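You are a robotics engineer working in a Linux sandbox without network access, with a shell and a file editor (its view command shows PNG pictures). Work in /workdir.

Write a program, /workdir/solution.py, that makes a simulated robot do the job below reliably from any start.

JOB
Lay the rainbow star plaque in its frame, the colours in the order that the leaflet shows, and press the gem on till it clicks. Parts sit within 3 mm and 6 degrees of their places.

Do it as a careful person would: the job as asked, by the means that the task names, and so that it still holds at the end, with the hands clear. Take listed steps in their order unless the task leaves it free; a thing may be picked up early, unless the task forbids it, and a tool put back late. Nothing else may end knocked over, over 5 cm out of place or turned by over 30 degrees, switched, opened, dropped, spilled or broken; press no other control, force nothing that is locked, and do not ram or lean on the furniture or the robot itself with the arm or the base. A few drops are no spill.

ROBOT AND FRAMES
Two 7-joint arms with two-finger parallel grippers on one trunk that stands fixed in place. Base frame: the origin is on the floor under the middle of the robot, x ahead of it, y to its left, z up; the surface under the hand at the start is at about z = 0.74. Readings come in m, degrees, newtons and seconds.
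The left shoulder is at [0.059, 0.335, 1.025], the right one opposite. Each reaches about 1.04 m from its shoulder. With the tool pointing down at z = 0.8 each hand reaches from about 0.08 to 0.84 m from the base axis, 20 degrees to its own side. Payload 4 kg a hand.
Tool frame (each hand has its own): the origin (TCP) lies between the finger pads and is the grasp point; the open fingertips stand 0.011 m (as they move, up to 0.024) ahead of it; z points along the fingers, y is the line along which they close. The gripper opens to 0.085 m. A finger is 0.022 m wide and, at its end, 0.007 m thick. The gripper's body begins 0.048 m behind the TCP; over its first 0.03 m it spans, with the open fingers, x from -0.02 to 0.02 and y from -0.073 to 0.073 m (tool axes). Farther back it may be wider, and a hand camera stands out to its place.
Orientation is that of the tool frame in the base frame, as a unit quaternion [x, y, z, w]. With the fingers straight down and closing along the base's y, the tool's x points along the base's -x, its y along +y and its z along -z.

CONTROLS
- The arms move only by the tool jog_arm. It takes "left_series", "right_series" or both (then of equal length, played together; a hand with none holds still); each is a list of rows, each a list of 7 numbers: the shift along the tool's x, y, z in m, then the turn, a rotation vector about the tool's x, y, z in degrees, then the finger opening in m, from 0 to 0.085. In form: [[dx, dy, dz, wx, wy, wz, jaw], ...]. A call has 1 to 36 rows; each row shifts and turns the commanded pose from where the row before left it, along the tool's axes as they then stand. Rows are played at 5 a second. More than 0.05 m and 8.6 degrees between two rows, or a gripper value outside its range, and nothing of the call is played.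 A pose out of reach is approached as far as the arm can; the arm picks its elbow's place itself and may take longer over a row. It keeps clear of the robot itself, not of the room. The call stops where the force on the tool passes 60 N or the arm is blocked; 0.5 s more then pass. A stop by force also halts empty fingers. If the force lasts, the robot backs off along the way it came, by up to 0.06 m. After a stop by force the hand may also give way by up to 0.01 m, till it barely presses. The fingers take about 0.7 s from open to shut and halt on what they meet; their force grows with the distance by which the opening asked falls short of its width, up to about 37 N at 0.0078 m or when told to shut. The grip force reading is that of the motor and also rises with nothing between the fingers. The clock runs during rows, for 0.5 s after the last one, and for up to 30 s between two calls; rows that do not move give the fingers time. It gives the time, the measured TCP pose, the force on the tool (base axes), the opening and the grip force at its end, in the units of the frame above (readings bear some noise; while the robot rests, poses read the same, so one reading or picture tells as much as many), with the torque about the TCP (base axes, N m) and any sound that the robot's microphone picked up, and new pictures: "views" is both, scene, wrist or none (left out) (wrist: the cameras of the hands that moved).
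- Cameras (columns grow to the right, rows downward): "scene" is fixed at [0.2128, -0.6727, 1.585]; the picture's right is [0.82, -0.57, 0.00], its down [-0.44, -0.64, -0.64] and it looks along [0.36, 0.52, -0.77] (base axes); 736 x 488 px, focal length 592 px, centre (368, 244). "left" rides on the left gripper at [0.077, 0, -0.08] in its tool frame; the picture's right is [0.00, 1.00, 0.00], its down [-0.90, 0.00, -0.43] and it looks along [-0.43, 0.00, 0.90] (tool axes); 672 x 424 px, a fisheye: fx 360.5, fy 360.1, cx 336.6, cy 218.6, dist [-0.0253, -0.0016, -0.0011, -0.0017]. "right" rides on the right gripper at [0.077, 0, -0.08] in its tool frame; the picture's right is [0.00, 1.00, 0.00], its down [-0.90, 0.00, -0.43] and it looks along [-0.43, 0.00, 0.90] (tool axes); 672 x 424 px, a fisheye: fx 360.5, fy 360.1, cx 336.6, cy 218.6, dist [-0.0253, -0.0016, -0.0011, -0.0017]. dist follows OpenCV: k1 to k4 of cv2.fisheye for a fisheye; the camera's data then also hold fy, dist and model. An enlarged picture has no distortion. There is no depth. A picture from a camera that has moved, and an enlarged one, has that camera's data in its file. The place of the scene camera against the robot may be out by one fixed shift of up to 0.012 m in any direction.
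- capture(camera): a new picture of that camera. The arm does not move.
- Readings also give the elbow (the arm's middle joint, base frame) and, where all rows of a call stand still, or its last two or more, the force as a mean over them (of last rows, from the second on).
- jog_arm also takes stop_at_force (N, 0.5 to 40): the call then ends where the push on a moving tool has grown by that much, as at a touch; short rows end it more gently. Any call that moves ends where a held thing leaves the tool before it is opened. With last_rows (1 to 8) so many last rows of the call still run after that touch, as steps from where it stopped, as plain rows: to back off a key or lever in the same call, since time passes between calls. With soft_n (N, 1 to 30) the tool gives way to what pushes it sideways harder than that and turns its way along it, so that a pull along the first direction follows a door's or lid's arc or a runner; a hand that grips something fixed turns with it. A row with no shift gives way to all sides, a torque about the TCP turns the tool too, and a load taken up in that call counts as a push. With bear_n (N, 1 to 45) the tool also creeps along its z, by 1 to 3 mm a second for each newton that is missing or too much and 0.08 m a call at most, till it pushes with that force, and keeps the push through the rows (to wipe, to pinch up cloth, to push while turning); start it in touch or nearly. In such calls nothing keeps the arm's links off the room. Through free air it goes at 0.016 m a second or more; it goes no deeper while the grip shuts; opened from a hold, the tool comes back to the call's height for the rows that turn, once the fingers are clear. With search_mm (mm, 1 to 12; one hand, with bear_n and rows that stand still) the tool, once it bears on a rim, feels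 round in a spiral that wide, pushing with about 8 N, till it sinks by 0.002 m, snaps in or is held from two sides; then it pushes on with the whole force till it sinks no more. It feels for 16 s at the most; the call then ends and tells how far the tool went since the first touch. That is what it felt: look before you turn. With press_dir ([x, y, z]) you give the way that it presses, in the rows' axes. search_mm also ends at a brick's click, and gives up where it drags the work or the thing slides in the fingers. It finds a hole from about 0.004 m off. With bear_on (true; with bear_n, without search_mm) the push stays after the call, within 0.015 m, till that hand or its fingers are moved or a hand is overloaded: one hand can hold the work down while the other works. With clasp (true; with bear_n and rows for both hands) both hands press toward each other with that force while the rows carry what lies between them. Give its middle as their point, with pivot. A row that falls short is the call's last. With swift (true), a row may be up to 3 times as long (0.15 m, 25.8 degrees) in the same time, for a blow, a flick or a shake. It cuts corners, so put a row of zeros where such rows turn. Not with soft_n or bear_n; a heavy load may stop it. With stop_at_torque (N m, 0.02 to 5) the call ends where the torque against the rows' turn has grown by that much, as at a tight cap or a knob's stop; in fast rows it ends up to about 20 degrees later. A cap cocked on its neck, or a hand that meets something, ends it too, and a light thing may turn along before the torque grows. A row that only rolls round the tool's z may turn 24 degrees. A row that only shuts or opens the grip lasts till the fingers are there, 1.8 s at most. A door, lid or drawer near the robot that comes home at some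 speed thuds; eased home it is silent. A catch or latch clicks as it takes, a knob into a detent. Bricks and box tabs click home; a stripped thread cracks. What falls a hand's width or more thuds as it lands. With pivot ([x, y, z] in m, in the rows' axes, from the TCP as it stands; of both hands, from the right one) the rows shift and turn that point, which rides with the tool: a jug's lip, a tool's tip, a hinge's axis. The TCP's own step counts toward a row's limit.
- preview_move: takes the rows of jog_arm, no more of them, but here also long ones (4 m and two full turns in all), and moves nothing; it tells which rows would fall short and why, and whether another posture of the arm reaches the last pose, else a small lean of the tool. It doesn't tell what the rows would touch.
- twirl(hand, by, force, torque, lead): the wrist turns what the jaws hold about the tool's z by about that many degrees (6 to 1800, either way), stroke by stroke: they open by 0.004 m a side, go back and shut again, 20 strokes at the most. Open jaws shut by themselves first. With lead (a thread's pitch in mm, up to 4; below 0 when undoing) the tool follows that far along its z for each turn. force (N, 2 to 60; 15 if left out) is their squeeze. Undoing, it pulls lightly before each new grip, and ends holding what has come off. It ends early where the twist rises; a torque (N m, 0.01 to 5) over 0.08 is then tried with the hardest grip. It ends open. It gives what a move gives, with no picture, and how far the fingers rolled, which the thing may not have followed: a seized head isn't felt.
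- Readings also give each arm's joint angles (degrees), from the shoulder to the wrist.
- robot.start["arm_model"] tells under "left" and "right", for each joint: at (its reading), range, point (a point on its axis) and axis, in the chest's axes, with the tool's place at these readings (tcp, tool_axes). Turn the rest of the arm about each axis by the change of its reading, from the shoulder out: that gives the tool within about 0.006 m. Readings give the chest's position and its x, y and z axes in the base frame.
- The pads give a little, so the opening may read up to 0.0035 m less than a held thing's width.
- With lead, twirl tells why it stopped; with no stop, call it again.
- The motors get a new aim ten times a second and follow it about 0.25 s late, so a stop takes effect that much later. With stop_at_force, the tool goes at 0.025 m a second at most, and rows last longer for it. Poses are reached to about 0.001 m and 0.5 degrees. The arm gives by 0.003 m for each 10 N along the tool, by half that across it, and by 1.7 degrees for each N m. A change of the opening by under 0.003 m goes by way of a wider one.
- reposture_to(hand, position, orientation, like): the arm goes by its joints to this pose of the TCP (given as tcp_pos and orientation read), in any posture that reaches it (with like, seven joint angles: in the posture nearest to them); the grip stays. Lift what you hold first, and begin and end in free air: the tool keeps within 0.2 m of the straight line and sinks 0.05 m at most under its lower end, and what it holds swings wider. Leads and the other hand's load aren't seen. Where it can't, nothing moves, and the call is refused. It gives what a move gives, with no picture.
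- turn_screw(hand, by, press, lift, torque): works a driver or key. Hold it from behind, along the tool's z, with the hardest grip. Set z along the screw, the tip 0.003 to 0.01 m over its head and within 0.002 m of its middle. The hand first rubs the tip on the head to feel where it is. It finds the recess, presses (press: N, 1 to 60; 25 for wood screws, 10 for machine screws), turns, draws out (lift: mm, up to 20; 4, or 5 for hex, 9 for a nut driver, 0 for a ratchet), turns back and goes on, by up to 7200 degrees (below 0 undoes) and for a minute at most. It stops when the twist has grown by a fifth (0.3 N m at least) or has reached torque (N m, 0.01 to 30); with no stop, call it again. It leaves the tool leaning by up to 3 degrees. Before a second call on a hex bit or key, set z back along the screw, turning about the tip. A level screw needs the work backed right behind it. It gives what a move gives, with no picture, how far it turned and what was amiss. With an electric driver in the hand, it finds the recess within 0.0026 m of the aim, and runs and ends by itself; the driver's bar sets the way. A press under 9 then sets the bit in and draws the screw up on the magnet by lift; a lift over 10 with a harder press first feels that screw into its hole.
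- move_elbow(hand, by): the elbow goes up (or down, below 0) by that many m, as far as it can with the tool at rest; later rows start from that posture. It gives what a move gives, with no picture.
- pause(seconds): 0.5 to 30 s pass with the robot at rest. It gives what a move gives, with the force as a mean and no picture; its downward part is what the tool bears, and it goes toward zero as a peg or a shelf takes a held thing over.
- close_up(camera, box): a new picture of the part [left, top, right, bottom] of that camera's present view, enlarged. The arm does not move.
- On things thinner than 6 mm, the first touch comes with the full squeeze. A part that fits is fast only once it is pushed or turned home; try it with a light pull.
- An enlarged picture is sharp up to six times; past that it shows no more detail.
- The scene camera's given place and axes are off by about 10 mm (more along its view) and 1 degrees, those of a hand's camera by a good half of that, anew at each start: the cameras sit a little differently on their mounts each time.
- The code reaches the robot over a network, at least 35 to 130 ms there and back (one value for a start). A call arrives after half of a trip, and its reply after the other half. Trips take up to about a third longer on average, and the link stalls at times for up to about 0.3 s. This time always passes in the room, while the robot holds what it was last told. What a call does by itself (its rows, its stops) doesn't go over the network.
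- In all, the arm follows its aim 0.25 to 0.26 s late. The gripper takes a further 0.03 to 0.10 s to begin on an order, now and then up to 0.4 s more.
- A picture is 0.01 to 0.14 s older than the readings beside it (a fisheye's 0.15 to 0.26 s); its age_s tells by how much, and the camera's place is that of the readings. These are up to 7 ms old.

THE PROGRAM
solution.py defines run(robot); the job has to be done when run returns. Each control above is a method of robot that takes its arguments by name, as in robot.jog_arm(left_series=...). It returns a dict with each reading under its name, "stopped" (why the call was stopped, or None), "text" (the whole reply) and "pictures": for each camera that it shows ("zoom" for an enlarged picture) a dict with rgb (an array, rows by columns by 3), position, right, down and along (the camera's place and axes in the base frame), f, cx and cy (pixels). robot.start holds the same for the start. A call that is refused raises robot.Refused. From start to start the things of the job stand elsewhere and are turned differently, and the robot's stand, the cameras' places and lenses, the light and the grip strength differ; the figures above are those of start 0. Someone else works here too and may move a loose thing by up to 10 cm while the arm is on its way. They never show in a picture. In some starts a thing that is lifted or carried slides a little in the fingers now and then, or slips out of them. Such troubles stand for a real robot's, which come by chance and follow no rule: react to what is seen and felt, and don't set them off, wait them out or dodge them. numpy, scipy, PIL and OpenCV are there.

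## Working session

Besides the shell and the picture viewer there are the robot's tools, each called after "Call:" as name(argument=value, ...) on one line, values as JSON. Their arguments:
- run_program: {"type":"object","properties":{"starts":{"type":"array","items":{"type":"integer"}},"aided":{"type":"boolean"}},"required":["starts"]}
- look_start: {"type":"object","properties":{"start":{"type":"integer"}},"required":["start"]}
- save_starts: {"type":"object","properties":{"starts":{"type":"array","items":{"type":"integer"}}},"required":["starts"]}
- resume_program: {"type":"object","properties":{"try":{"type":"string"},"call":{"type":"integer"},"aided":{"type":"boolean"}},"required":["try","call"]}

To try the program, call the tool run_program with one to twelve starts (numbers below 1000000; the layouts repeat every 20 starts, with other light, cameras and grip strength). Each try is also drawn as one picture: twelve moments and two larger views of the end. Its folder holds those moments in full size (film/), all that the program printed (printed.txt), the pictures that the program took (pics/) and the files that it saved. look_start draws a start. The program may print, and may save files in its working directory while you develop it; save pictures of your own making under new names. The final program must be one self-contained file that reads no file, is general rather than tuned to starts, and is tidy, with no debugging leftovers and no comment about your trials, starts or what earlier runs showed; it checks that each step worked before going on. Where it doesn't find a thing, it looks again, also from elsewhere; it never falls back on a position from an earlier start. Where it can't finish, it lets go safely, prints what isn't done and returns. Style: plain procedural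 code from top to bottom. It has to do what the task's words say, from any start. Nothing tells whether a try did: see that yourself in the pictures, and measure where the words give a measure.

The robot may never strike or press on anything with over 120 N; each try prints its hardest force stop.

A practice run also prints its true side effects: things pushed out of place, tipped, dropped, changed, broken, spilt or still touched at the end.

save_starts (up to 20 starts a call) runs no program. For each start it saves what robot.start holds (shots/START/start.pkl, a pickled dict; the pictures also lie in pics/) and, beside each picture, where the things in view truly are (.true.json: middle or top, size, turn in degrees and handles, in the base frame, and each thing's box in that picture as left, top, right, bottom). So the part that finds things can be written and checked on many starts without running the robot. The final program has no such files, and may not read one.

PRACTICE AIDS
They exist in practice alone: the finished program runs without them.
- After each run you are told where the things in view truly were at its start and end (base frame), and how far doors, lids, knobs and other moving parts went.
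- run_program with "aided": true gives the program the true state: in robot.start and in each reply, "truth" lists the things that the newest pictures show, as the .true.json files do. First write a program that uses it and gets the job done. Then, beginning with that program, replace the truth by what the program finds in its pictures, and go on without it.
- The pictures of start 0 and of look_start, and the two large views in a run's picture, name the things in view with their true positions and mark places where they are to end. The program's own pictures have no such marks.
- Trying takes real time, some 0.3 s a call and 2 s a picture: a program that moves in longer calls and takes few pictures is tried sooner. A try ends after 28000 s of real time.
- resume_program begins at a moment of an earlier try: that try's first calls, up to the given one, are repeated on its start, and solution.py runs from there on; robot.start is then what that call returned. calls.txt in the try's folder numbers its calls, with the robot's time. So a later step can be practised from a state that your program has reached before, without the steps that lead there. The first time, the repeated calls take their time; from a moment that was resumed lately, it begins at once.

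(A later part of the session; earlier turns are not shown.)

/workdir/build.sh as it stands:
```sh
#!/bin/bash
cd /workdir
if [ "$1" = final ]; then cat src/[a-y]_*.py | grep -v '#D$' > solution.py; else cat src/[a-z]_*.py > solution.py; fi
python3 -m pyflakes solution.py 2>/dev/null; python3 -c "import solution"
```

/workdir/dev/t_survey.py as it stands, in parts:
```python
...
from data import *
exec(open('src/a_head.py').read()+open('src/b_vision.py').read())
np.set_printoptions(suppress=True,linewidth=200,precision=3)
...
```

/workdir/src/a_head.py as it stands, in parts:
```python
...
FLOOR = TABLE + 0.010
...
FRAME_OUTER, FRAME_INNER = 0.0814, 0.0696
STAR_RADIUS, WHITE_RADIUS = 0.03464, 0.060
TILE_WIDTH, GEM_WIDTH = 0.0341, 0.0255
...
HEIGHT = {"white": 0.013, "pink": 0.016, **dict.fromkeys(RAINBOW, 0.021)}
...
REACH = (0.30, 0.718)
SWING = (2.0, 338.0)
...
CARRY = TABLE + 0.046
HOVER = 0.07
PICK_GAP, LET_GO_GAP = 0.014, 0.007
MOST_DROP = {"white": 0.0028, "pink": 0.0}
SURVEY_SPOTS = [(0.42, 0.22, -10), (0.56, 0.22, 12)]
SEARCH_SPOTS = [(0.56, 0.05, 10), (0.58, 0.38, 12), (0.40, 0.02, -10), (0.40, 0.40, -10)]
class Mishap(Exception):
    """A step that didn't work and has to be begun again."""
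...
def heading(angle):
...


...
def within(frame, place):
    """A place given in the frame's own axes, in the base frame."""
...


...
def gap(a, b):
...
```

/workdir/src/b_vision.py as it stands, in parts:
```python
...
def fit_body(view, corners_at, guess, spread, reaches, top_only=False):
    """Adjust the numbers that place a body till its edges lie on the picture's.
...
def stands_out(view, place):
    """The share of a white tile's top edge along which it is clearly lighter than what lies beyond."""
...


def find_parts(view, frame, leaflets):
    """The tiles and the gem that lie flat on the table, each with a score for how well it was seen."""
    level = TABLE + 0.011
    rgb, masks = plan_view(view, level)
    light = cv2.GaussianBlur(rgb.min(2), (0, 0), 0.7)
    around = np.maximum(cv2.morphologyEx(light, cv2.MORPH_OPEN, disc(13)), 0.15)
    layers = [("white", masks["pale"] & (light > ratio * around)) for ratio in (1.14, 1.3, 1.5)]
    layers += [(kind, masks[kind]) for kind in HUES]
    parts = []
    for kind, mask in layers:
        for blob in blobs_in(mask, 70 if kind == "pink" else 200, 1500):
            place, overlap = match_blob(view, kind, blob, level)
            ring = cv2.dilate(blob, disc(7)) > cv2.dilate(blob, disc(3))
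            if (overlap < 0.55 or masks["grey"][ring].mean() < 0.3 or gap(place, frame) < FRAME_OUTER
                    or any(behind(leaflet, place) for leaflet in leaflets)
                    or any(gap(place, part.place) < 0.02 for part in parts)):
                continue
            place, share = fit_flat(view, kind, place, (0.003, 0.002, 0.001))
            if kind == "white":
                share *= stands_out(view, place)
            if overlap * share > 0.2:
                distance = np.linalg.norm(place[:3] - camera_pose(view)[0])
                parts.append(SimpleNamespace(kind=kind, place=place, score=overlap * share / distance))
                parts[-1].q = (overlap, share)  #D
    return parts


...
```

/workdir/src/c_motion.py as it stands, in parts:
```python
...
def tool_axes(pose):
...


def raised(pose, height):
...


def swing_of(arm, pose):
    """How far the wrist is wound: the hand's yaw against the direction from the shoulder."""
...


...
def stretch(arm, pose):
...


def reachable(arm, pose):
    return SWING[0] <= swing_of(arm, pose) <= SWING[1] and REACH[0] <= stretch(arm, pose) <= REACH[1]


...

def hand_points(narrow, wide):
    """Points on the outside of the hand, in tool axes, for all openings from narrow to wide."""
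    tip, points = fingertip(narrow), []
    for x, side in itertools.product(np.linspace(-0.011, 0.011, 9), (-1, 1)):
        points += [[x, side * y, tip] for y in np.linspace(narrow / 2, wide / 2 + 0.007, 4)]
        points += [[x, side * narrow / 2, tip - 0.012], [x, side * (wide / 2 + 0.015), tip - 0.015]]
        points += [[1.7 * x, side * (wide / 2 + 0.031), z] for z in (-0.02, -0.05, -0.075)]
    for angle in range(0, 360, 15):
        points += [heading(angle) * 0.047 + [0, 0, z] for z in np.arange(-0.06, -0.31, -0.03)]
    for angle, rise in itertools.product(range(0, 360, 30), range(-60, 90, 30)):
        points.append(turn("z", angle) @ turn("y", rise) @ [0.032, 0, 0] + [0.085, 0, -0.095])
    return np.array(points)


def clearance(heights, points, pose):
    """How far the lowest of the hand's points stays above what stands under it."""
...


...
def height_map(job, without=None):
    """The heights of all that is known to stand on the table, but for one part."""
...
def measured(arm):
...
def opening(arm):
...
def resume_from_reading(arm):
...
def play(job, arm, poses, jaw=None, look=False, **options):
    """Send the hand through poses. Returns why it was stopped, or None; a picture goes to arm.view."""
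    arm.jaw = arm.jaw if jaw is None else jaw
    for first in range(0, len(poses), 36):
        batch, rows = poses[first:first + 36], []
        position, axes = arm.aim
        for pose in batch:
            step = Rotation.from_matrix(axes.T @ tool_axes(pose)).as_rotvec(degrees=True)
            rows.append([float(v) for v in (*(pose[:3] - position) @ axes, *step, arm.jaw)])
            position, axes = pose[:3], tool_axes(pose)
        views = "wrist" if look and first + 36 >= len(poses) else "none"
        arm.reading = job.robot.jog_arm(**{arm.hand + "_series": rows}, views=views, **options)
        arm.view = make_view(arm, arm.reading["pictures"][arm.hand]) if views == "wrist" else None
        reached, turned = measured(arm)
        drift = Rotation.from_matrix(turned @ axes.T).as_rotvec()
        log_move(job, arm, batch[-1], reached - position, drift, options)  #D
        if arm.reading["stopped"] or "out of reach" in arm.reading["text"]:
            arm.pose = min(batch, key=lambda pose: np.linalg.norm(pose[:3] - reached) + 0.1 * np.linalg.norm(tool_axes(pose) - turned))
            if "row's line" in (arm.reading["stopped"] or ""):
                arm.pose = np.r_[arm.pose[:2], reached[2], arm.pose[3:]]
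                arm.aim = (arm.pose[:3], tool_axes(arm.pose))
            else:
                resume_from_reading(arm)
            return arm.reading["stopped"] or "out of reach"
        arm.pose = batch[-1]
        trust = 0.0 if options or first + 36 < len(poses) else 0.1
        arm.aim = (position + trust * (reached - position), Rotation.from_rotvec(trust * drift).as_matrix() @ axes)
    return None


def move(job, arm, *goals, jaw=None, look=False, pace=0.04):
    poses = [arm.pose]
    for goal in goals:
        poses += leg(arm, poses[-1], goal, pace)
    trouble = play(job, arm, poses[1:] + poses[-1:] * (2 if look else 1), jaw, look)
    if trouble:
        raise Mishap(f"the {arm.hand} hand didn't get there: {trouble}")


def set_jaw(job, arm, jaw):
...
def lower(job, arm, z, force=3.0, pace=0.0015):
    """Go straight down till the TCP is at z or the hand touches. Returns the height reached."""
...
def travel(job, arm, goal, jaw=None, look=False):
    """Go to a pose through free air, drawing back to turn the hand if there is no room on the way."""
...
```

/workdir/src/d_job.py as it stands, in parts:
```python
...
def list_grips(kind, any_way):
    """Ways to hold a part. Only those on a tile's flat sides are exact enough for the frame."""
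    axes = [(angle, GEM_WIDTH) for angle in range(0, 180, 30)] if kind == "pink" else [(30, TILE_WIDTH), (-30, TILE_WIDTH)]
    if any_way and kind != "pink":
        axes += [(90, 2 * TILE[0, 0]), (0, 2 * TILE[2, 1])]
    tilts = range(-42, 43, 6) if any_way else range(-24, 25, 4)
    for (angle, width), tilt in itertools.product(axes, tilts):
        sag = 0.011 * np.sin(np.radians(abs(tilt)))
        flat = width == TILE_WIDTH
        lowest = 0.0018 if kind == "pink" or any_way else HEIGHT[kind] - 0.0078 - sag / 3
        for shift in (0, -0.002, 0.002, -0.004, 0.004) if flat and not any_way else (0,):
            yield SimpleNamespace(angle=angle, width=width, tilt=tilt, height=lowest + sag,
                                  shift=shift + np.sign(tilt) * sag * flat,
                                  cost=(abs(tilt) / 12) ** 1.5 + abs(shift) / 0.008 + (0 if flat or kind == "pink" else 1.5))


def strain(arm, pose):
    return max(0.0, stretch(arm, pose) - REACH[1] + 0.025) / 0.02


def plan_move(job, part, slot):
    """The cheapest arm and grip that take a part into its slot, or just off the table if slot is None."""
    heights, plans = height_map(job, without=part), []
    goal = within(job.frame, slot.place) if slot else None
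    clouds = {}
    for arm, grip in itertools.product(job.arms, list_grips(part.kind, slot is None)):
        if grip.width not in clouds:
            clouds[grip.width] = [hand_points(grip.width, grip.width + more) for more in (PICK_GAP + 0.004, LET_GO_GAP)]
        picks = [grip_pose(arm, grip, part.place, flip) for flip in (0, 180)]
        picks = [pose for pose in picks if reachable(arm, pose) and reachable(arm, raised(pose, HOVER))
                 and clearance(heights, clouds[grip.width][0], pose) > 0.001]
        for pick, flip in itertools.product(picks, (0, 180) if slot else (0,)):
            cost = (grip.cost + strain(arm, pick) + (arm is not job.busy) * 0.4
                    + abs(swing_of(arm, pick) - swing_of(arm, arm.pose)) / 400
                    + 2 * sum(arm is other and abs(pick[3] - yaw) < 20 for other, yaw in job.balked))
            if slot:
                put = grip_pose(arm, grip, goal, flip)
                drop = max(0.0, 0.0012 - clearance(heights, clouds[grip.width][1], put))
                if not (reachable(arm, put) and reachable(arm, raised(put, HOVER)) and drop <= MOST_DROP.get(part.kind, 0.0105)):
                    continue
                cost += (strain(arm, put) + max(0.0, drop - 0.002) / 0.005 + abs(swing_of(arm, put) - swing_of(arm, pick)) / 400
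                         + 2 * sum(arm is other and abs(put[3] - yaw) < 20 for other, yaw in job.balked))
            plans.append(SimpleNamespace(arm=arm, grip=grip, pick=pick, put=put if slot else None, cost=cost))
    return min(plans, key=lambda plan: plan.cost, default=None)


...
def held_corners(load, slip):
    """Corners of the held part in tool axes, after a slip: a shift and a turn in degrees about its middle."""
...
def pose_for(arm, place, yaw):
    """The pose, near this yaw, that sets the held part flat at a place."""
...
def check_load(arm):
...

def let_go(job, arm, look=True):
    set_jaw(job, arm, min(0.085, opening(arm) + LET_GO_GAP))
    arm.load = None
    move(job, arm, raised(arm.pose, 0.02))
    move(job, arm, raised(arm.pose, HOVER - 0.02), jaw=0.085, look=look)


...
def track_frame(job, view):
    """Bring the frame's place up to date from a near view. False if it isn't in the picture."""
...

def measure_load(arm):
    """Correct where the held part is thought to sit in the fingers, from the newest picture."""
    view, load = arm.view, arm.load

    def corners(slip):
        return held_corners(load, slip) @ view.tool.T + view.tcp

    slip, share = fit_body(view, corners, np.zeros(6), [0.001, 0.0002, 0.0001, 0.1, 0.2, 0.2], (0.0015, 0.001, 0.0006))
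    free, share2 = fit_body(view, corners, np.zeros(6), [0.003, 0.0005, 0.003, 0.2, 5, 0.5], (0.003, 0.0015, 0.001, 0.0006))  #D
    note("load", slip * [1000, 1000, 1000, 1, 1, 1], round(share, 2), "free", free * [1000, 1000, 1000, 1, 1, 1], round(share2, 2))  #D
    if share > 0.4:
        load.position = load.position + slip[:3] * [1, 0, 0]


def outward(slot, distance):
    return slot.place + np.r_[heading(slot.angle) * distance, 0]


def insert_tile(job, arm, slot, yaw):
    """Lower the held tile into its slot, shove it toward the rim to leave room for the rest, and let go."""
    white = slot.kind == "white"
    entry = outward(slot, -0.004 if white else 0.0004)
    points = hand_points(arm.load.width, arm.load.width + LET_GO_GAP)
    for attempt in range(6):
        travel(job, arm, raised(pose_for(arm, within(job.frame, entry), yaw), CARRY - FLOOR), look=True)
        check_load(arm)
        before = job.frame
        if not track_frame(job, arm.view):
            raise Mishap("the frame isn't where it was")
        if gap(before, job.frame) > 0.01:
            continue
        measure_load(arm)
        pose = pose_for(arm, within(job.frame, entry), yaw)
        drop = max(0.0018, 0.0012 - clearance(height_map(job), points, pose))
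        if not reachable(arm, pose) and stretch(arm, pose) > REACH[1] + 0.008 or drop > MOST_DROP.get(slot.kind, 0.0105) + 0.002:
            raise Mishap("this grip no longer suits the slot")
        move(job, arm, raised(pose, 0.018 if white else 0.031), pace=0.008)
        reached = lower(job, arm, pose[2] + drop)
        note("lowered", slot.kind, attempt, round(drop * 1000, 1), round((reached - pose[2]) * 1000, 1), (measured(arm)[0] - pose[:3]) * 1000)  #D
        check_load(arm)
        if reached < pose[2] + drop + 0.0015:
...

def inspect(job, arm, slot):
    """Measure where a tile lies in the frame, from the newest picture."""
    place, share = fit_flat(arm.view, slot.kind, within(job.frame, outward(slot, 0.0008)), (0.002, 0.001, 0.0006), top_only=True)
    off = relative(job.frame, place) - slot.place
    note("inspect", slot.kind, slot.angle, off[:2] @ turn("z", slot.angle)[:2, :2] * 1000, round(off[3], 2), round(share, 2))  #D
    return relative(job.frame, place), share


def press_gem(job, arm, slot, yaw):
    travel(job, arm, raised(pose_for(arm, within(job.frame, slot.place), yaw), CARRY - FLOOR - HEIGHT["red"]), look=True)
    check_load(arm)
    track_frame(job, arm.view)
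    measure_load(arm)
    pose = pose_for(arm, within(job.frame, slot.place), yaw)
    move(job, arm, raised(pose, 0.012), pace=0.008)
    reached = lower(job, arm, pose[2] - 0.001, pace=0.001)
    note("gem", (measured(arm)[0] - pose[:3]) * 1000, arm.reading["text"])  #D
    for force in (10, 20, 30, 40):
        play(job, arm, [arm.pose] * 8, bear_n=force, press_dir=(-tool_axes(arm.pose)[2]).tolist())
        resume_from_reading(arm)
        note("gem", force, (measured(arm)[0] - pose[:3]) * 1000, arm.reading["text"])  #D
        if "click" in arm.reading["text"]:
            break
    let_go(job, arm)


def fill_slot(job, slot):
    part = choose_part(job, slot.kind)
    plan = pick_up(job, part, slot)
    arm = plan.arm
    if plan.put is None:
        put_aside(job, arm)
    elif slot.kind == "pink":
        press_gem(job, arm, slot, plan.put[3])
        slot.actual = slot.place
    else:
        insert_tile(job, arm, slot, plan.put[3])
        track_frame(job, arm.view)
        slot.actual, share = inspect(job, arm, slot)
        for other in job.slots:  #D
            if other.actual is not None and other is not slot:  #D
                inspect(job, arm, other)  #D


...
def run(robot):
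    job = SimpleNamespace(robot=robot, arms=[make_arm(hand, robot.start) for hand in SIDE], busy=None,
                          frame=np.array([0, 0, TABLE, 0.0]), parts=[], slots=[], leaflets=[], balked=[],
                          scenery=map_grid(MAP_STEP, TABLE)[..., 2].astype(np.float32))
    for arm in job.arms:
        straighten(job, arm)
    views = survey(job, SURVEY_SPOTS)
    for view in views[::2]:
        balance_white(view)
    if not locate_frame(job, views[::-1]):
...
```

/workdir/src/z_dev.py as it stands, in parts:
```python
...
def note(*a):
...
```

```bash
cd /workdir && python3 - <<'E'
p='src/b_vision.py'; s=open(p).read()
s=s.replace('''                    or any(gap(place, part.place) < 0.02 for part in parts)):
                continue
''','''                    or any(gap(place, part.place) < 0.02 for part in parts)
                    or kind == "white" and stands_out(view, place) < 0.55):
                continue
''').replace("if overlap * share > 0.2:","if overlap * share > 0.47:")
open(p,'w').write(s)

p='src/a_head.py'; s=open(p).read()
s=s.replace("STAR_RADIUS, WHITE_RADIUS = 0.03464, 0.060","STAR_RADIUS, WHITE_RADIUS = 0.03464, 0.0605")
s=s.replace("SURVEY_SPOTS =","NUDGES = [(0, 0), (0, 0), (-0.5, 0), (0, 0.7), (0, -0.7), (0.7, 0), (-0.5, 1.2), (-0.5, -1.2)]\nSURVEY_SPOTS =")
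open(p,'w').write(s)

p='src/c_motion.py'; s=open(p).read()
s=s.replace('''def hand_points(narrow, wide):''','''def hand_points(narrow, wide, slack=0.0):''')
s=s.replace("np.linspace(-0.011, 0.011, 9)","np.linspace(-0.011 - slack, 0.011 + slack, 9)")
s=s.replace("arm.aim = (position + trust * (reached - position),","arm.aim = (position + trust * (reached - position) * [1, 1, 3],")
s=s.replace('''        reached, turned = measured(arm)
''','''        job.clicked |= any(sound in arm.reading["text"] for sound in ("snap", "click"))
        reached, turned = measured(arm)
''')
s=s.replace('''    if trouble:
        raise''','''    if trouble == "out of reach":
        job.balked.append((arm, poses[-1]))
    if trouble:
        raise''')
open(p,'w').write(s)

p='src/d_job.py'; s=open(p).read()
s=s.replace("(0, -0.002, 0.002, -0.004, 0.004) if flat","(0, -0.002, 0.002, -0.004, 0.004, -0.006, 0.006) if flat")
s=s.replace("[hand_points(grip.width, grip.width + more) for more in (PICK_GAP + 0.004, LET_GO_GAP)]","[hand_points(grip.width, grip.width + PICK_GAP + 0.004),\n                                  hand_points(grip.width, grip.width + LET_GO_GAP, slack=0.002)]")
s=s.replace('''def plan_move(''','''def strain_(): pass


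def plan_move(''').replace('''def strain_(): pass


''','')
s=s.replace('''def strain(arm, pose):
    return max(0.0, stretch(arm, pose) - REACH[1] + 0.025) / 0.02
''','''def strain(job, arm, pose):
    """The cost of a pose near the end of the arm's reach, or like one that the arm has balked at."""
    balks = sum(arm is other and gap(pose, failed) < 0.04 and abs(pose[3] - failed[3]) < 20 for other, failed in job.balked)
    return max(0.0, stretch(arm, pose) - REACH[1] + 0.025) / 0.02 + 3 * balks
''')
s=s.replace('''strain(arm, pick) + (arm is not job.busy) * 0.4
                    + abs(swing_of(arm, pick) - swing_of(arm, arm.pose)) / 400
                    + 2 * sum(arm is other and abs(pick[3] - yaw) < 20 for other, yaw in job.balked))''','''strain(job, arm, pick) + (arm is not job.busy) * 0.4
                    + abs(swing_of(arm, pick) - swing_of(arm, arm.pose)) / 400)''')
s=s.replace('''(strain(arm, put) + max(0.0, drop - 0.002) / 0.005 + abs(swing_of(arm, put) - swing_of(arm, pick)) / 400
                         + 2 * sum(arm is other and abs(put[3] - yaw) < 20 for other, yaw in job.balked))''','''(strain(job, arm, put) + max(0.0, drop - 0.002) / 0.005
                         + abs(swing_of(arm, put) - swing_of(arm, pick)) / 400)''')
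a=s.index("def measure_load"); b=s.index("def inspect")
s=s[:a]+'''def measure_load(arm):
    """Find in the newest picture how the held part sits in the fingers. False if it can't be made out."""
    view, load = arm.view, arm.load
    spread = [0.003, 0.0006, 0.0015, 0.2, 4, 1.0] if load.kind != "pink" else [0.003, 0.0006, 0.0004, 0.1, 2, 0.1]

    def fit(x, z, pitch):
        return fit_body(view, lambda slip: held_corners(load, slip) @ view.tool.T + view.tcp, [x, 0, z, 0, pitch, 0],
                        spread, (0.003, 0.0015, 0.001, 0.0006))

    slip, share = fit(0, 0, 0)
    note("load", slip * [1000, 1000, 1000, 1, 1, 1], round(share, 2))  #D
    if share < 0.75:
        starts = itertools.product((-0.006, 0, 0.006), (0, 0.004), (-20, -10, 0, 10, 20))
        slip, share = max((fit(*start) for start in starts), key=lambda found: found[1])
        note("load again", slip * [1000, 1000, 1000, 1, 1, 1], round(share, 2))  #D
    if share > 0.5:
        load.position = held_corners(load, slip)[-1].mean(0)
        load.axes = Rotation.from_rotvec(slip[3:], degrees=True).as_matrix() @ load.axes
    return share > 0.5


def shifted(slot, outward, sideways=0.0):
    """A place beside a slot's own, in the frame's axes."""
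    return slot.place + np.r_[heading(slot.angle) * outward + heading(slot.angle + 90) * sideways, 0]


def line_up(job, arm, place, yaw):
    """Hold the part over a place in the frame, look, and return the pose that would set it there."""
    for _ in range(4):
        goal = within(job.frame, place)
        travel(job, arm, raised(pose_for(arm, goal, yaw), CARRY - goal[2]), look=True)
        check_load(arm)
        if not measure_load(arm):
            raise Mishap("the part has shifted in the fingers")
        if not track_frame(job, arm.view):
            raise Mishap("the frame isn't where it was")
        pose = pose_for(arm, within(job.frame, place), yaw)
        if not reachable(arm, pose, slack=1):
            raise Mishap("this grip no longer suits the slot")
        if gap(pose, arm.pose) < 0.008 and max(abs(pose[3:] - arm.pose[3:])) < 6:
            return pose
    raise Mishap("the frame doesn't stay put")


def insert_tile(job, arm, slot, yaw):
    """Lower the held tile into its slot by touch, ease it toward the rim to leave room for the rest, and let go."""
    white = slot.kind == "white"
    points = hand_points(arm.load.width, arm.load.width + LET_GO_GAP)
    for outward, sideways in np.array(NUDGES) / 1000:
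        pose = line_up(job, arm, shifted(slot, outward - 0.004 * white, sideways), yaw)
        drop = max(0.0018, 0.0012 - clearance(height_map(job), points, pose))
        if drop > MOST_DROP.get(slot.kind, 0.0105) + 0.002:
            raise Mishap("this grip no longer suits the slot")
        move(job, arm, raised(pose, 0.018 if white else 0.031), pace=0.008)
        reached = lower(job, arm, pose[2] + drop)
        note("lowered", slot.kind, (outward * 1000, sideways * 1000), round(drop * 1000, 1), round((reached - pose[2]) * 1000, 1), (measured(arm)[0] - pose[:3]) * 1000, bool(arm.reading["stopped"]))  #D
        check_load(arm)
        if not arm.reading["stopped"] or reached < pose[2] + min(drop + 0.0015, 0.009):
            break
        move(job, arm, raised(pose, CARRY - FLOOR))
    else:
        raise Mishap(f"the {slot.kind} tile doesn't go in")
    if not white:
        move(job, arm, raised(pose_for(arm, within(job.frame, shifted(slot, 0.0014)), yaw), drop), pace=0.001)
        let_go(job, arm)
        return
    side = np.sign(np.sin(np.radians(2 * (pose[3] + 90 - job.frame[3] - slot.angle))))
    corner = within(job.frame, shifted(slot, -0.0006, -0.002 * side))
    move(job, arm, raised(pose_for(arm, corner, yaw), drop), pace=0.001)
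    let_go(job, arm, push=heading(job.frame[3] + slot.angle + 30 * side) * 0.008)


'''+s[b:]
s=s.replace('''def let_go(job, arm, look=True):
    set_jaw(job, arm, min(0.085, opening(arm) + LET_GO_GAP))
    arm.load = None
    move(job, arm, raised(arm.pose, 0.02))
    move(job, arm, raised(arm.pose, HOVER - 0.02), jaw=0.085, look=look)''','''def let_go(job, arm, push=None):
    """Open, push the part home with one finger if asked, rise and take a picture."""
    set_jaw(job, arm, min(0.085, opening(arm) + LET_GO_GAP))
    arm.load = None
    if push is not None:
        pose = raised(arm.pose, 0.0015)
        move(job, arm, pose + np.r_[push, 0, 0], pose + np.r_[push * 0.7, 0, 0], pace=0.0015)
    move(job, arm, raised(arm.pose, 0.02))
    move(job, arm, raised(arm.pose, HOVER - 0.02), jaw=0.085, look=True)''')
s=s.replace("within(job.frame, outward(slot, 0.0008))","within(job.frame, shifted(slot, 0.001 * (slot.kind != \"white\")))")
a=s.index("def press_gem"); b=s.index("def fill_slot")
s=s[:a]+'''def press_gem(job, arm, slot, yaw):
    """Thread the gem on the pin and press till it clicks."""
    job.clicked = False
    for outward, sideways in np.array(NUDGES) / 1000:
        pose = line_up(job, arm, shifted(slot, outward, sideways), yaw)
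        move(job, arm, raised(pose, 0.012), pace=0.008)
        reached = lower(job, arm, pose[2] - 0.001, pace=0.001)
        note("gem", (measured(arm)[0] - pose[:3]) * 1000, job.clicked)  #D
        check_load(arm)
        if reached < pose[2] + 0.004:
            break
        move(job, arm, raised(pose, CARRY - FLOOR - HEIGHT["red"]))
    else:
        raise Mishap("the gem doesn't go on the pin")
    for force in (10, 18, 28):
        if not job.clicked:
            play(job, arm, [arm.pose] * 8, bear_n=force, press_dir=(-tool_axes(arm.pose)[2]).tolist())
            resume_from_reading(arm)
            note("gem", force, (measured(arm)[0] - pose[:3]) * 1000, job.clicked)  #D
    let_go(job, arm)


'''+s[b:]
s=s.replace('''        for other in job.slots:  #D
            if other.actual is not None and other is not slot:  #D
                inspect(job, arm, other)  #D
''','')
s=s.replace("balked=[],","balked=[], clicked=False,")
open(p,'w').write(s)
p='src/c_motion.py'; s=open(p).read()
s=s.replace('''def reachable(arm, pose):
    return SWING[0] <= swing_of(arm, pose) <= SWING[1] and REACH[0] <= stretch(arm, pose) <= REACH[1]''','''def reachable(arm, pose, slack=0):
    return (SWING[0] - 4 * slack <= swing_of(arm, pose) <= SWING[1] + 4 * slack
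            and REACH[0] <= stretch(arm, pose) <= REACH[1] + 0.008 * slack)''')
open(p,'w').write(s)
E
./build.sh; grep -n "heard" runs/008_start0/log.txt | cut -c1-200 | head -5
cat > dev/sumlog.py <<'E'
import sys,re,glob
for d in sys.argv[1:]:
    L=open(d+'/log.txt').read().split('\n'); out=[]
    for l in L:
        m=re.match(r'\[(\d+) (\d+)\] (.*)',l)
        if not m: continue
        t=m.group(3)
        if t.startswith('MISHAP'): out.append(f'\n  !![{m.group(1)}] '+t[7:110]+'\n ')
        elif t.startswith('lowered'):
            w=t.split(); out.append(w[1][:2]+('X' if t.endswith('True') else ''))
        elif t.startswith('inspect'):
            w=re.findall(r'-?\d+\.?\d*',t); out.append(f'({float(w[1]):.1f},{float(w[2]):.1f},{float(w[3]):.0f}°,{w[4]})')
        elif t.startswith('load again'): out.append('LOAD'+re.sub(r'\s+',' ',t[10:]))
        elif t.startswith('gem'): out.append(re.sub(r'\s+',' ',t))
        elif 'heard' in t: out.append('<'+t[t.index('heard'):][:30]+'>')
    print(d,L[-2][:12],' '.join(out))
E
```

```text
592:[233 598]   mv r [  0.615  -0.086   0.798 -61.006  -0.061] [ 0.9 -0.1 -1.3] [ 0.  -0.1  0.2] w 0.0256 F [-3.1, -0.6, 10.5] j7 103.9 ez 1.2681 {'bear_n': 10, 'press_dir': [-0.0010588135346653745, -
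615:heard: snap
685:[237 606]   mv r [  0.62   -0.085   0.795 -61.082  -0.058] [ 2.3  1.1 -1. ] [-0.3 -0.   0. ] w 0.0345 F [-3.1, -2.0, 38.3] j7 102.7 ez 1.2631   heard: pop
```

Call:
run_program(starts=[1,2,3,4], aided=true)

```text
start 1: the program crashed; ended at 176 s after 42 calls; force stops 0; side effects: none; picture: runs/010_start1/film.png
truly, at the start (base frame, m): plaque frame middle [0.674, -0.04, 0.759], turned 83.0 degrees; low diamond tile middle [0.478, 0.204, 0.746], turned 129.0 degrees; tall diamond tile middle [0.712, 0.161, 0.75], turned 90.0 degrees; low diamond tile middle [0.489, -0.067, 0.746], turned 38.0 degrees; tall diamond tile middle [0.633, -0.286, 0.75], turned -141.0 degrees; low diamond tile middle [0.492, 0.028, 0.746], turned -74.0 degrees; tall diamond tile middle [0.592, 0.223, 0.75], turned 15.0 degrees; low diamond tile middle [0.518, -0.233, 0.746], turned 84.0 degrees; tall diamond tile middle [0.735, -0.262, 0.75], turned 123.0 degrees; low diamond tile middle [0.645, -0.208, 0.746], turned -13.0 degrees; tall diamond tile middle [0.752, 0.249, 0.75], turned -130.0 degrees; low diamond tile middle [0.506, -0.381, 0.746], turned -171.0 degrees; tall diamond tile middle [0.482, -0.152, 0.75], turned -7.0 degrees; centre gem middle [0.578, -0.401, 0.748], turned -64.0 degrees; faceted bead middle [0.559, 0.374, 0.76], turned -90.0 degrees; large bead middle [0.609, 0.374, 0.763], turned -90.0 degrees
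truly, at the end (base frame, m): plaque frame middle [0.678, -0.037, 0.759], turned 84.0 degrees; low diamond tile middle [0.478, 0.204, 0.746], turned 129.0 degrees; tall diamond tile middle [0.712, 0.161, 0.75], turned 90.0 degrees; low diamond tile middle [0.489, -0.067, 0.746], turned 38.0 degrees; tall diamond tile middle [0.633, -0.286, 0.75], turned -141.0 degrees; low diamond tile middle [0.728, -0.008, 0.756], turned -66.0 degrees; tall diamond tile middle [0.592, 0.223, 0.75], turned 15.0 degrees; low diamond tile middle [0.518, -0.233, 0.746], turned 84.0 degrees; tall diamond tile middle [0.735, -0.262, 0.75], turned 123.0 degrees; low diamond tile middle [0.645, -0.208, 0.746], turned -13.0 degrees; tall diamond tile middle [0.752, 0.249, 0.75], turned -130.0 degrees; low diamond tile middle [0.506, -0.381, 0.746], turned -171.0 degrees; tall diamond tile middle [0.482, -0.152, 0.75], turned -7.0 degrees; centre gem middle [0.578, -0.401, 0.748], turned -64.0 degrees; faceted bead middle [0.559, 0.374, 0.76], turned -90.0 degrees; round bead middle [0.559, 0.426, 0.76], turned -90.0 degrees
the white part isn't where it was
the white part isn't where it was
the white part isn't where it was
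Traceback (most recent call last):
  File "solution.py", line 1095, in run
    fill_slot(job, slot)
    ~~~~~~~~~^^^^^^^^^^^
  File "solution.py", line 1052, in fill_slot
    plan = pick_up(job, part, slot)
  File "solution.py", line 866, in pick_up
    job.parts.remove(part)
    ~~~~~~~~~~~~~~~~^^^^^^
ValueError: The truth value of an array with more than one element is ambiguous. Use a.any() or a.all()

start 2: the program ran to its end; ended at 537 s after 201 calls; force stops 0; side effects: none; picture: runs/010_start2/film.png
truly, at the start (base frame, m): plaque frame middle [0.629, -0.036, 0.759], turned -98.0 degrees; low diamond tile middle [0.399, 0.088, 0.746], turned 139.0 degrees; tall diamond tile middle [0.611, 0.164, 0.75], turned -102.0 degrees; low diamond tile middle [0.681, 0.154, 0.746], turned -91.0 degrees; tall diamond tile middle [0.523, -0.289, 0.75], turned -92.0 degrees; low diamond tile middle [0.355, 0.169, 0.746], turned 179.0 degrees; tall diamond tile middle [0.521, 0.19, 0.75], turned -26.0 degrees; low diamond tile middle [0.39, -0.038, 0.746], turned 73.0 degrees; tall diamond tile middle [0.715, -0.335, 0.75], turned 125.0 degrees; low diamond tile middle [0.468, -0.186, 0.746], turned -136.0 degrees; tall diamond tile middle [0.621, 0.298, 0.75], turned -41.0 degrees; low diamond tile middle [0.629, -0.343, 0.746], turned 127.0 degrees; tall diamond tile middle [0.481, -0.079, 0.75], turned -153.0 degrees; centre gem middle [0.469, 0.084, 0.748], turned 172.0 degrees; faceted bead middle [0.509, 0.374, 0.76], turned -90.0 degrees; large bead middle [0.559, 0.374, 0.763], turned -90.0 degrees
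truly, at the end (base frame, m): plaque frame middle [0.625, -0.036, 0.759], turned -97.0 degrees; low diamond tile middle [0.57, -0.059, 0.756], turned 113.0 degrees; tall diamond tile middle [0.661, -0.041, 0.76], turned -8.0 degrees; low diamond tile middle [0.681, -0.013, 0.756], turned -68.0 degrees; tall diamond tile middle [0.639, -0.069, 0.76], turned -68.0 degrees; low diamond tile middle [0.633, 0.024, 0.756], turned 173.0 degrees; tall diamond tile middle [0.604, -0.064, 0.76], turned 53.0 degrees; low diamond tile middle [0.618, -0.096, 0.756], turned -8.0 degrees; tall diamond tile middle [0.59, -0.031, 0.76], turned 172.0 degrees; low diamond tile middle [0.673, -0.073, 0.756], turned -127.0 degrees; tall diamond tile middle [0.611, -0.003, 0.76], turned -67.0 degrees; low diamond tile middle [0.577, 0.001, 0.756], turned -127.0 degrees; tall diamond tile middle [0.647, -0.008, 0.76], turned -127.0 degrees; centre gem middle [0.625, -0.036, 0.779], turned 162.0 degrees; faceted bead middle [0.509, 0.374, 0.76], turned -90.0 degrees; round bead middle [0.509, 0.426, 0.76], turned -90.0 degrees

start 3: the program ran to its end; ended at 607 s after 229 calls; force stops 0; side effects: none; picture: runs/010_start3/film.png
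truly, at the start (base frame, m): plaque frame middle [0.614, 0.07, 0.759], turned -90.0 degrees; low diamond tile middle [0.44, 0.111, 0.746], turned -90.0 degrees; tall diamond tile middle [0.538, 0.235, 0.75], turned -130.0 degrees; low diamond tile middle [0.65, 0.271, 0.746], turned -22.0 degrees; tall diamond tile middle [0.433, 0.004, 0.75], turned -171.0 degrees; low diamond tile middle [0.329, 0.168, 0.746], turned -64.0 degrees; tall diamond tile middle [0.513, 0.345, 0.75], turned 118.0 degrees; low diamond tile middle [0.641, -0.071, 0.746], turned 8.0 degrees; tall diamond tile middle [0.694, -0.155, 0.75], turned -101.0 degrees; low diamond tile middle [0.439, -0.08, 0.746], turned -143.0 degrees; tall diamond tile middle [0.657, 0.394, 0.75], turned 13.0 degrees; low diamond tile middle [0.63, -0.244, 0.746], turned -85.0 degrees; tall diamond tile middle [0.469, -0.183, 0.75], turned -175.0 degrees; centre gem middle [0.63, 0.207, 0.748], turned 68.0 degrees; faceted bead middle [0.509, 0.474, 0.76], turned -90.0 degrees; large bead middle [0.559, 0.474, 0.763], turned -90.0 degrees
truly, at the end (base frame, m): plaque frame middle [0.611, 0.07, 0.759], turned -91.0 degrees; low diamond tile middle [0.662, 0.039, 0.756], turned -121.0 degrees; tall diamond tile middle [0.646, 0.069, 0.76], turned 178.0 degrees; low diamond tile middle [0.609, 0.01, 0.756], turned -1.0 degrees; tall diamond tile middle [0.628, 0.039, 0.76], turned -62.0 degrees; low diamond tile middle [0.559, 0.102, 0.756], turned -121.0 degrees; tall diamond tile middle [0.593, 0.04, 0.76], turned 58.0 degrees; low diamond tile middle [0.663, 0.099, 0.756], turned -61.0 degrees; tall diamond tile middle [0.575, 0.071, 0.76], turned -2.0 degrees; low diamond tile middle [0.558, 0.041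, 0.756], turned -61.0 degrees; tall diamond tile middle [0.594, 0.102, 0.76], turned -61.0 degrees; low diamond tile middle [0.612, 0.131, 0.756], turned -1.0 degrees; tall diamond tile middle [0.629, 0.1, 0.76], turned -121.0 degrees; centre gem middle [0.611, 0.07, 0.779], turned 69.0 degrees; thumb nut middle [0.484, -0.365, 0.745], turned -90.0 degrees; faceted bead middle [0.509, 0.474, 0.76], turned -90.0 degrees

start 4: the program crashed; ended at 217 s after 68 calls; force stops 0; side effects: none; picture: runs/010_start4/film.png
truly, at the start (base frame, m): plaque frame middle [0.622, -0.106, 0.759], turned -96.0 degrees; low diamond tile middle [0.444, 0.004, 0.746], turned -174.0 degrees; tall diamond tile middle [0.427, -0.107, 0.75], turned -57.0 degrees; low diamond tile middle [0.617, 0.045, 0.746], turned -89.0 degrees; tall diamond tile middle [0.692, -0.37, 0.75], turned 47.0 degrees; low diamond tile middle [0.56, 0.054, 0.746], turned 93.0 degrees; tall diamond tile middle [0.533, 0.165, 0.75], turned 12.0 degrees; low diamond tile middle [0.578, -0.27, 0.746], turned 72.0 degrees; tall diamond tile middle [0.492, -0.288, 0.75], turned 12.0 degrees; low diamond tile middle [0.656, -0.257, 0.746], turned 3.0 degrees; tall diamond tile middle [0.636, 0.207, 0.75], turned 11.0 degrees; low diamond tile middle [0.498, -0.362, 0.746], turned 162.0 degrees; tall diamond tile middle [0.331, -0.277, 0.75], turned 156.0 degrees; centre gem middle [0.374, -0.196, 0.748], turned 130.0 degrees; faceted bead middle [0.509, 0.324, 0.76], turned -90.0 degrees; large bead middle [0.559, 0.324, 0.763], turned -90.0 degrees
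truly, at the end (base frame, m): plaque frame middle [0.625, -0.109, 0.759], turned -94.0 degrees; low diamond tile middle [0.444, 0.004, 0.746], turned -174.0 degrees; tall diamond tile middle [0.427, -0.107, 0.75], turned -57.0 degrees; low diamond tile middle [0.68, -0.083, 0.756], turned -64.0 degrees; tall diamond tile middle [0.692, -0.37, 0.75], turned 47.0 degrees; low diamond tile middle [0.675, -0.143, 0.756], turned 56.0 degrees; tall diamond tile middle [0.533, 0.165, 0.75], turned 12.0 degrees; low diamond tile middle [0.577, -0.255, 0.746], turned 76.0 degrees; tall diamond tile middle [0.492, -0.288, 0.75], turned 12.0 degrees; low diamond tile middle [0.621, -0.169, 0.756], turned -4.0 degrees; tall diamond tile middle [0.636, 0.207, 0.75], turned 11.0 degrees; low diamond tile middle [0.498, -0.362, 0.746], turned 162.0 degrees; tall diamond tile middle [0.331, -0.277, 0.75], turned 156.0 degrees; centre gem middle [0.374, -0.196, 0.748], turned 130.0 degrees; round bead middle [0.509, 0.376, 0.76], turned -90.0 degrees; large bead middle [0.559, 0.324, 0.763], turned -90.0 degrees
the right hand didn't get there: stopped in row 7 (right hand): the held thing left the tool; the commanded pose is now the measured one
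Traceback (most recent call last):
  File "solution.py", line 1095, in run
    fill_slot(job, slot)
    ~~~~~~~~~^^^^^^^^^^^
  File "solution.py", line 1060, in fill_slot
    insert_tile(job, arm, slot, plan.put[3])
    ~~~~~~~~~~~^^^^^^^^^^^^^^^^^^^^^^^^^^^^^
  File "solution.py", line 997, in insert_tile
    pose = line_up(job, arm, shifted(slot, outward - 0.004 * white, sideways), yaw)
  File "solution.py", line 978, in line_up
    travel(job, arm, raised(pose_for(arm, goal, yaw), CARRY - goal[2]), look=True)
    ~~~~~~^^^^^^^^^^^^^^^^^^^^^^^^^^^^^^^^^^^^^^^^^^^^^^^^^^^^^^^^^^^^^^^^^^^^^^^^
  File "solution.py", line 614, in travel
    move(job, arm, *route, jaw=jaw, look=look)
    ~~~~^^^^^^^^^^^^^^^^^^^^^^^^^^^^^^^^^^^^^^
  File "solution.py", line 577, in move
    raise Mishap(f"the {arm.hand} hand didn't get there: {trouble}")
<run_path>.Mishap: the right hand didn't get there: stopped in row 7 (right hand): the held thing left the tool; the commanded pose is now the measured one

During handling of the above exception, another exception occurred:

Traceback (most recent call last):
  File "solution.py", line 1099, in run
    recover(job)
    ~~~~~~~^^^^^
  File "solution.py", line 1069, in recover
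    put_aside(job, arm)
    ~~~~~~~~~^^^^^^^^^^
  File "solution.py", line 930, in put_aside
    check_load(arm)
    ~~~~~~~~~~^^^^^
  File "solution.py", line 845, in check_load
    raise Mishap("the part left the fingers")
<run_path>.Mishap: the part left the fingers
```

```bash
cd /workdir && python3 dev/sumlog.py runs/010_start{1,2,3,4}; grep -h "load\|calibrate" runs/010_start[23]/log.txt | cut -c1-130 | head -34; grep -v "  mv\|travel\|^left\|^right\|^chest" runs/010_start1/log.txt | tail -32 | cut -c1-170
```

```text
runs/010_start1 [40 176]   m 
  !![16] the white part isn't where it was
  LOAD [ 2.901 1.008 0.657 -0.048 1.752 0.188] 0.66 wh (-0.6,-1.6,-2°,0.88) 
  !![35] the white part isn't where it was
  
  !![38] the white part isn't where it was
 
runs/010_start2 [199 536]    wh (0.5,-0.7,-0°,0.64) wh (-0.5,0.3,-1°,0.63) wh (-0.5,0.6,-0°,0.61) wh (0.0,0.6,1°,0.74) wh (-0.3,-0.4,1°,0.65) wh (0.6,-0.6,-1°,0.67) re (2.0,-0.0,0°,0.96) or (0.7,0.2,-1°,0.79) yeX yeX ye (0.9,-0.3,0°,0.71) grX gr (2.0,-0.1,-0°,0.85) bl (1.1,0.4,-1°,0.91) pu (0.4,-0.2,1°,0.77) gem [ 0.26 -1.029 4.731] False <heard: snap|stopped in row 15 > gem [ 0.056 -0.172 -0.014] True
runs/010_start3 [227 607]    wh (-0.6,-0.4,1°,0.63) wh (-0.5,-0.6,1°,0.56) wh (-0.2,-0.7,1°,0.72) wh (0.7,0.7,1°,0.66) wh (0.4,0.2,1°,0.66) wh (-0.7,0.3,-2°,0.87) re (0.8,-0.5,0°,0.83) orX or (1.2,-0.6,-1°,0.82) ye (1.6,-0.5,0°,0.71) grX grX grX grX grX grX grX gr (-1.0,-0.5,-1°,0.72) blX blX blX bl (0.3,-0.4,-0°,0.94) pu (0.2,-0.1,-0°,0.79) <heard: snap|stopped in row 15 > gem [-0.565 0.467 0.015] True
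runs/010_start4 [66 217]   m wh (-0.3,0.7,-0°,0.83) wh (-0.6,0.5,-0°,0.7) wh (-0.6,0.5,-1°,0.63) 
  !![64] the right hand didn't get there: stopped in row 7 (right hand): the held thing left the tool; the comma
 
[10 51] calibrate right [628.673 -35.577  -8.534   5.753  -3.89   -8.936  -2.931   1.075  12.895] [1.    0.977 1.    0.917 1.   ] 
[17 80] calibrate left [628.659 -35.597  -8.12   -4.576  -4.151  -0.792  -8.945   5.855  -7.067] [0.765 0.884 0.884 1.    0.86 ] [
[23 113] load [-0.946 -0.149  0.234 -0.108 -2.336  0.185] 0.94
[37 152] load [-0.432  0.053 -0.638  0.113  0.342  0.251] 0.98
[50 183] load [ 0.594  0.109 -0.802  0.02   0.49   0.466] 0.95
[63 213] load [ 0.016  0.122  0.106 -0.097 -2.362  0.877] 0.95
[76 244] load [ 0.614 -0.071  0.208  0.057 -2.564 -0.379] 0.89
[89 274] load [ 0.386 -0.028 -0.952  0.074  0.486  0.457] 0.92
[103 313] load [ 0.493 -0.17  -0.246 -0.055  0.568 -0.371] 0.95
[116 349] load [ 0.121  0.    -0.04   0.066 -2.067 -0.639] 0.97
[128 379] load [ 0.4    0.198 -1.782  0.057 -1.195 -0.226] 0.93
[132 385] load [ 0.081  0.008 -0.112 -0.02   0.132  0.097] 0.96
[136 391] load [ 0.03   0.002 -0.058  0.004  0.124  0.024] 0.97
[148 420] load [-0.463  0.086 -0.019 -0.08  -0.119 -0.594] 0.94
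[152 426] load [-0.091 -0.005  0.106 -0.111 -0.21   0.05 ] 0.98
[165 460] load [ 0.463 -0.16   0.097 -0.056 -0.009 -0.977] 0.99
[177 487] load [-0.288 -0.135 -0.032 -0.049 -0.23   0.602] 0.95
[189 514] load [ 0.059 -0.308  0.226  0.007  3.957 -0.003] 0.79
[193 521] load [ 0.317 -0.03  -0.164 -0.003  0.654 -0.008] 0.76
[10 65] calibrate right [610.347  70.357  -0.237  -1.98    2.495  -3.916  11.079   1.691  18.428] [0.755 0.535 0.57  0.694 0.636] 
[17 94] calibrate left [614.085  70.513   0.282   1.519  -6.909   3.764   4.273   5.411  -1.289] [0.939 0.953 0.965 0.875 0.953] [
[23 127] load [ 0.334  0.438  0.079  0.058 -2.87  -1.061] 0.93
[36 157] load [-0.098  0.355  0.611  0.065 -2.488 -1.173] 0.88
[49 187] load [ 0.403  0.563  0.655 -0.024 -2.371  1.38 ] 0.92
[62 218] load [ 0.609  0.491 -0.324 -0.019 -1.1   -0.6  ] 0.94
[75 248] load [-0.267  0.4    0.745  0.037 -3.11  -1.107] 0.93
[89 282] load [-2.778 -0.122  4.268  0.013 -0.21   0.563] 0.82
[103 318] load [ 0.4    0.498  0.367  0.065 -1.349  0.281] 0.98
[115 348] load [ 0.447  0.557 -0.413  0.033 -0.008 -0.751] 0.97
[119 356] load [-0.014 -0.004  0.005  0.011  0.049  0.052] 0.96
[131 384] load [-1.29   0.526  0.083  0.126 -1.872 -0.405] 0.91
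[144 420] load [-2.621 -0.339  4.129 -0.058  0.739 -0.159] 0.95
[148 428] load [-0.035  0.     0.075 -0.057 -0.098 -0.011] 0.92
[152 437] load [ 0.036 -0.015 -0.042 -0.066  0.03   0.065] 0.95
[13 66] part white [ 0.509 -0.217  0.74  84.043] [0.972 0.967]
[13 66] part white [  0.64   -0.187   0.74  165.975] [0.959 0.948]
[13 66] part white [ 0.483 -0.055  0.74  38.15 ] [0.972 0.847]
[13 66] part green [  0.739  -0.264   0.74  121.946] [0.981 0.793]
[13 66] part orange [ 0.636 -0.293  0.74  43.075] [0.985 0.725]
[13 66] part red [ 0.693  0.159  0.74  93.135] [0.964 0.99 ]
[13 66] part yellow [ 0.571  0.215  0.74  15.938] [0.988 0.99 ]
[13 66] part blue [ 0.75   0.253  0.74  48.954] [0.955 0.896]
[13 66] part purple [  0.481  -0.149   0.74  176.529] [0.965 0.833]
[13 66] part pink [ 0.585 -0.416  0.74  -0.432] [0.966 0.888]
[13 66] part white [  0.475   0.208   0.74  129.432] [0.953 0.915]
[13 66] part white [  0.478   0.022   0.74  107.693] [0.974 0.979]
[13 66] plan white [  0.64   -0.187   0.74  165.975] left {'angle': 90, 'width': np.float64(0.0612), 'tilt': -36, 'height': np.float64(0.008265637775217204), 'shift': np.
[14 89] seen white [  0.637  -0.211   0.74  166.32 ] (np.float32(0.85312504), np.float64(0.8780487804878049))
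[14 89] plan white [  0.637  -0.211   0.74  166.32 ] right {'angle': -30, 'width': 0.0341, 'tilt': -16, 'height': np.float64(0.00722134060932466), 'shift': np.float64(-0.
[16 100] MISHAP the white part isn't where it was
[18 105] plan white [ 0.483 -0.055  0.74  38.15 ] left {'angle': 30, 'width': 0.0341, 'tilt': -12, 'height': np.float64(0.006724685732663568), 'shift': np.float64(-0.0022
[20 114] seen white [  0.485   0.023   0.74  104.803] (np.float32(0.8441292), np.float64(0.7510040160642569))
[20 114] plan white [  0.485   0.023   0.74  104.803] left {'angle': 30, 'width': 0.0341, 'tilt': -12, 'height': np.float64(0.006724685732663568), 'shift': np.float64(-0.
[21 120] seen white [  0.489   0.023   0.74  104.82 ] (np.float32(0.925617), np.float64(0.8674698795180723))
[21 120] plan white [  0.489   0.023   0.74  104.82 ] left {'angle': 30, 'width': 0.0341, 'tilt': -12, 'height': np.float64(0.006724685732663568), 'shift': np.float64(-0.
[24 128] gripped 0.034 40.1 [-3.822 -0.    29.858] -0.15630495021556365
[26 132] load [ 2.901  1.008  0.657 -0.048  1.752  0.188] 0.66
[26 132] load again [ 2.901  1.008  0.657 -0.048  1.752  0.188] 0.66
[26 132] frame [-0.909  2.016  1.269] 0.36
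[28 141] lowered white (np.float64(0.0), np.float64(0.0)) 1.8 4.1 [ 1.229 -0.451  4.104] False
[33 150] frame [-0.081  0.423 -1.292] 0.37
[33 150] inspect white 30 [-0.586 -1.602] -1.85 0.88
[33 150] plan white [  0.624  -0.198   0.74  166.42 ] right {'angle': -30, 'width': 0.0341, 'tilt': -4, 'height': np.float64(0.005711547474123585), 'shift': np.float64(-0
[35 161] MISHAP the white part isn't where it was
[37 165] plan white [ 0.484 -0.068  0.74  37.701] right {'angle': -30, 'width': 0.0341, 'tilt': -4, 'height': np.float64(0.005711547474123585), 'shift': np.float64(-0.000
[38 172] MISHAP the white part isn't where it was
```

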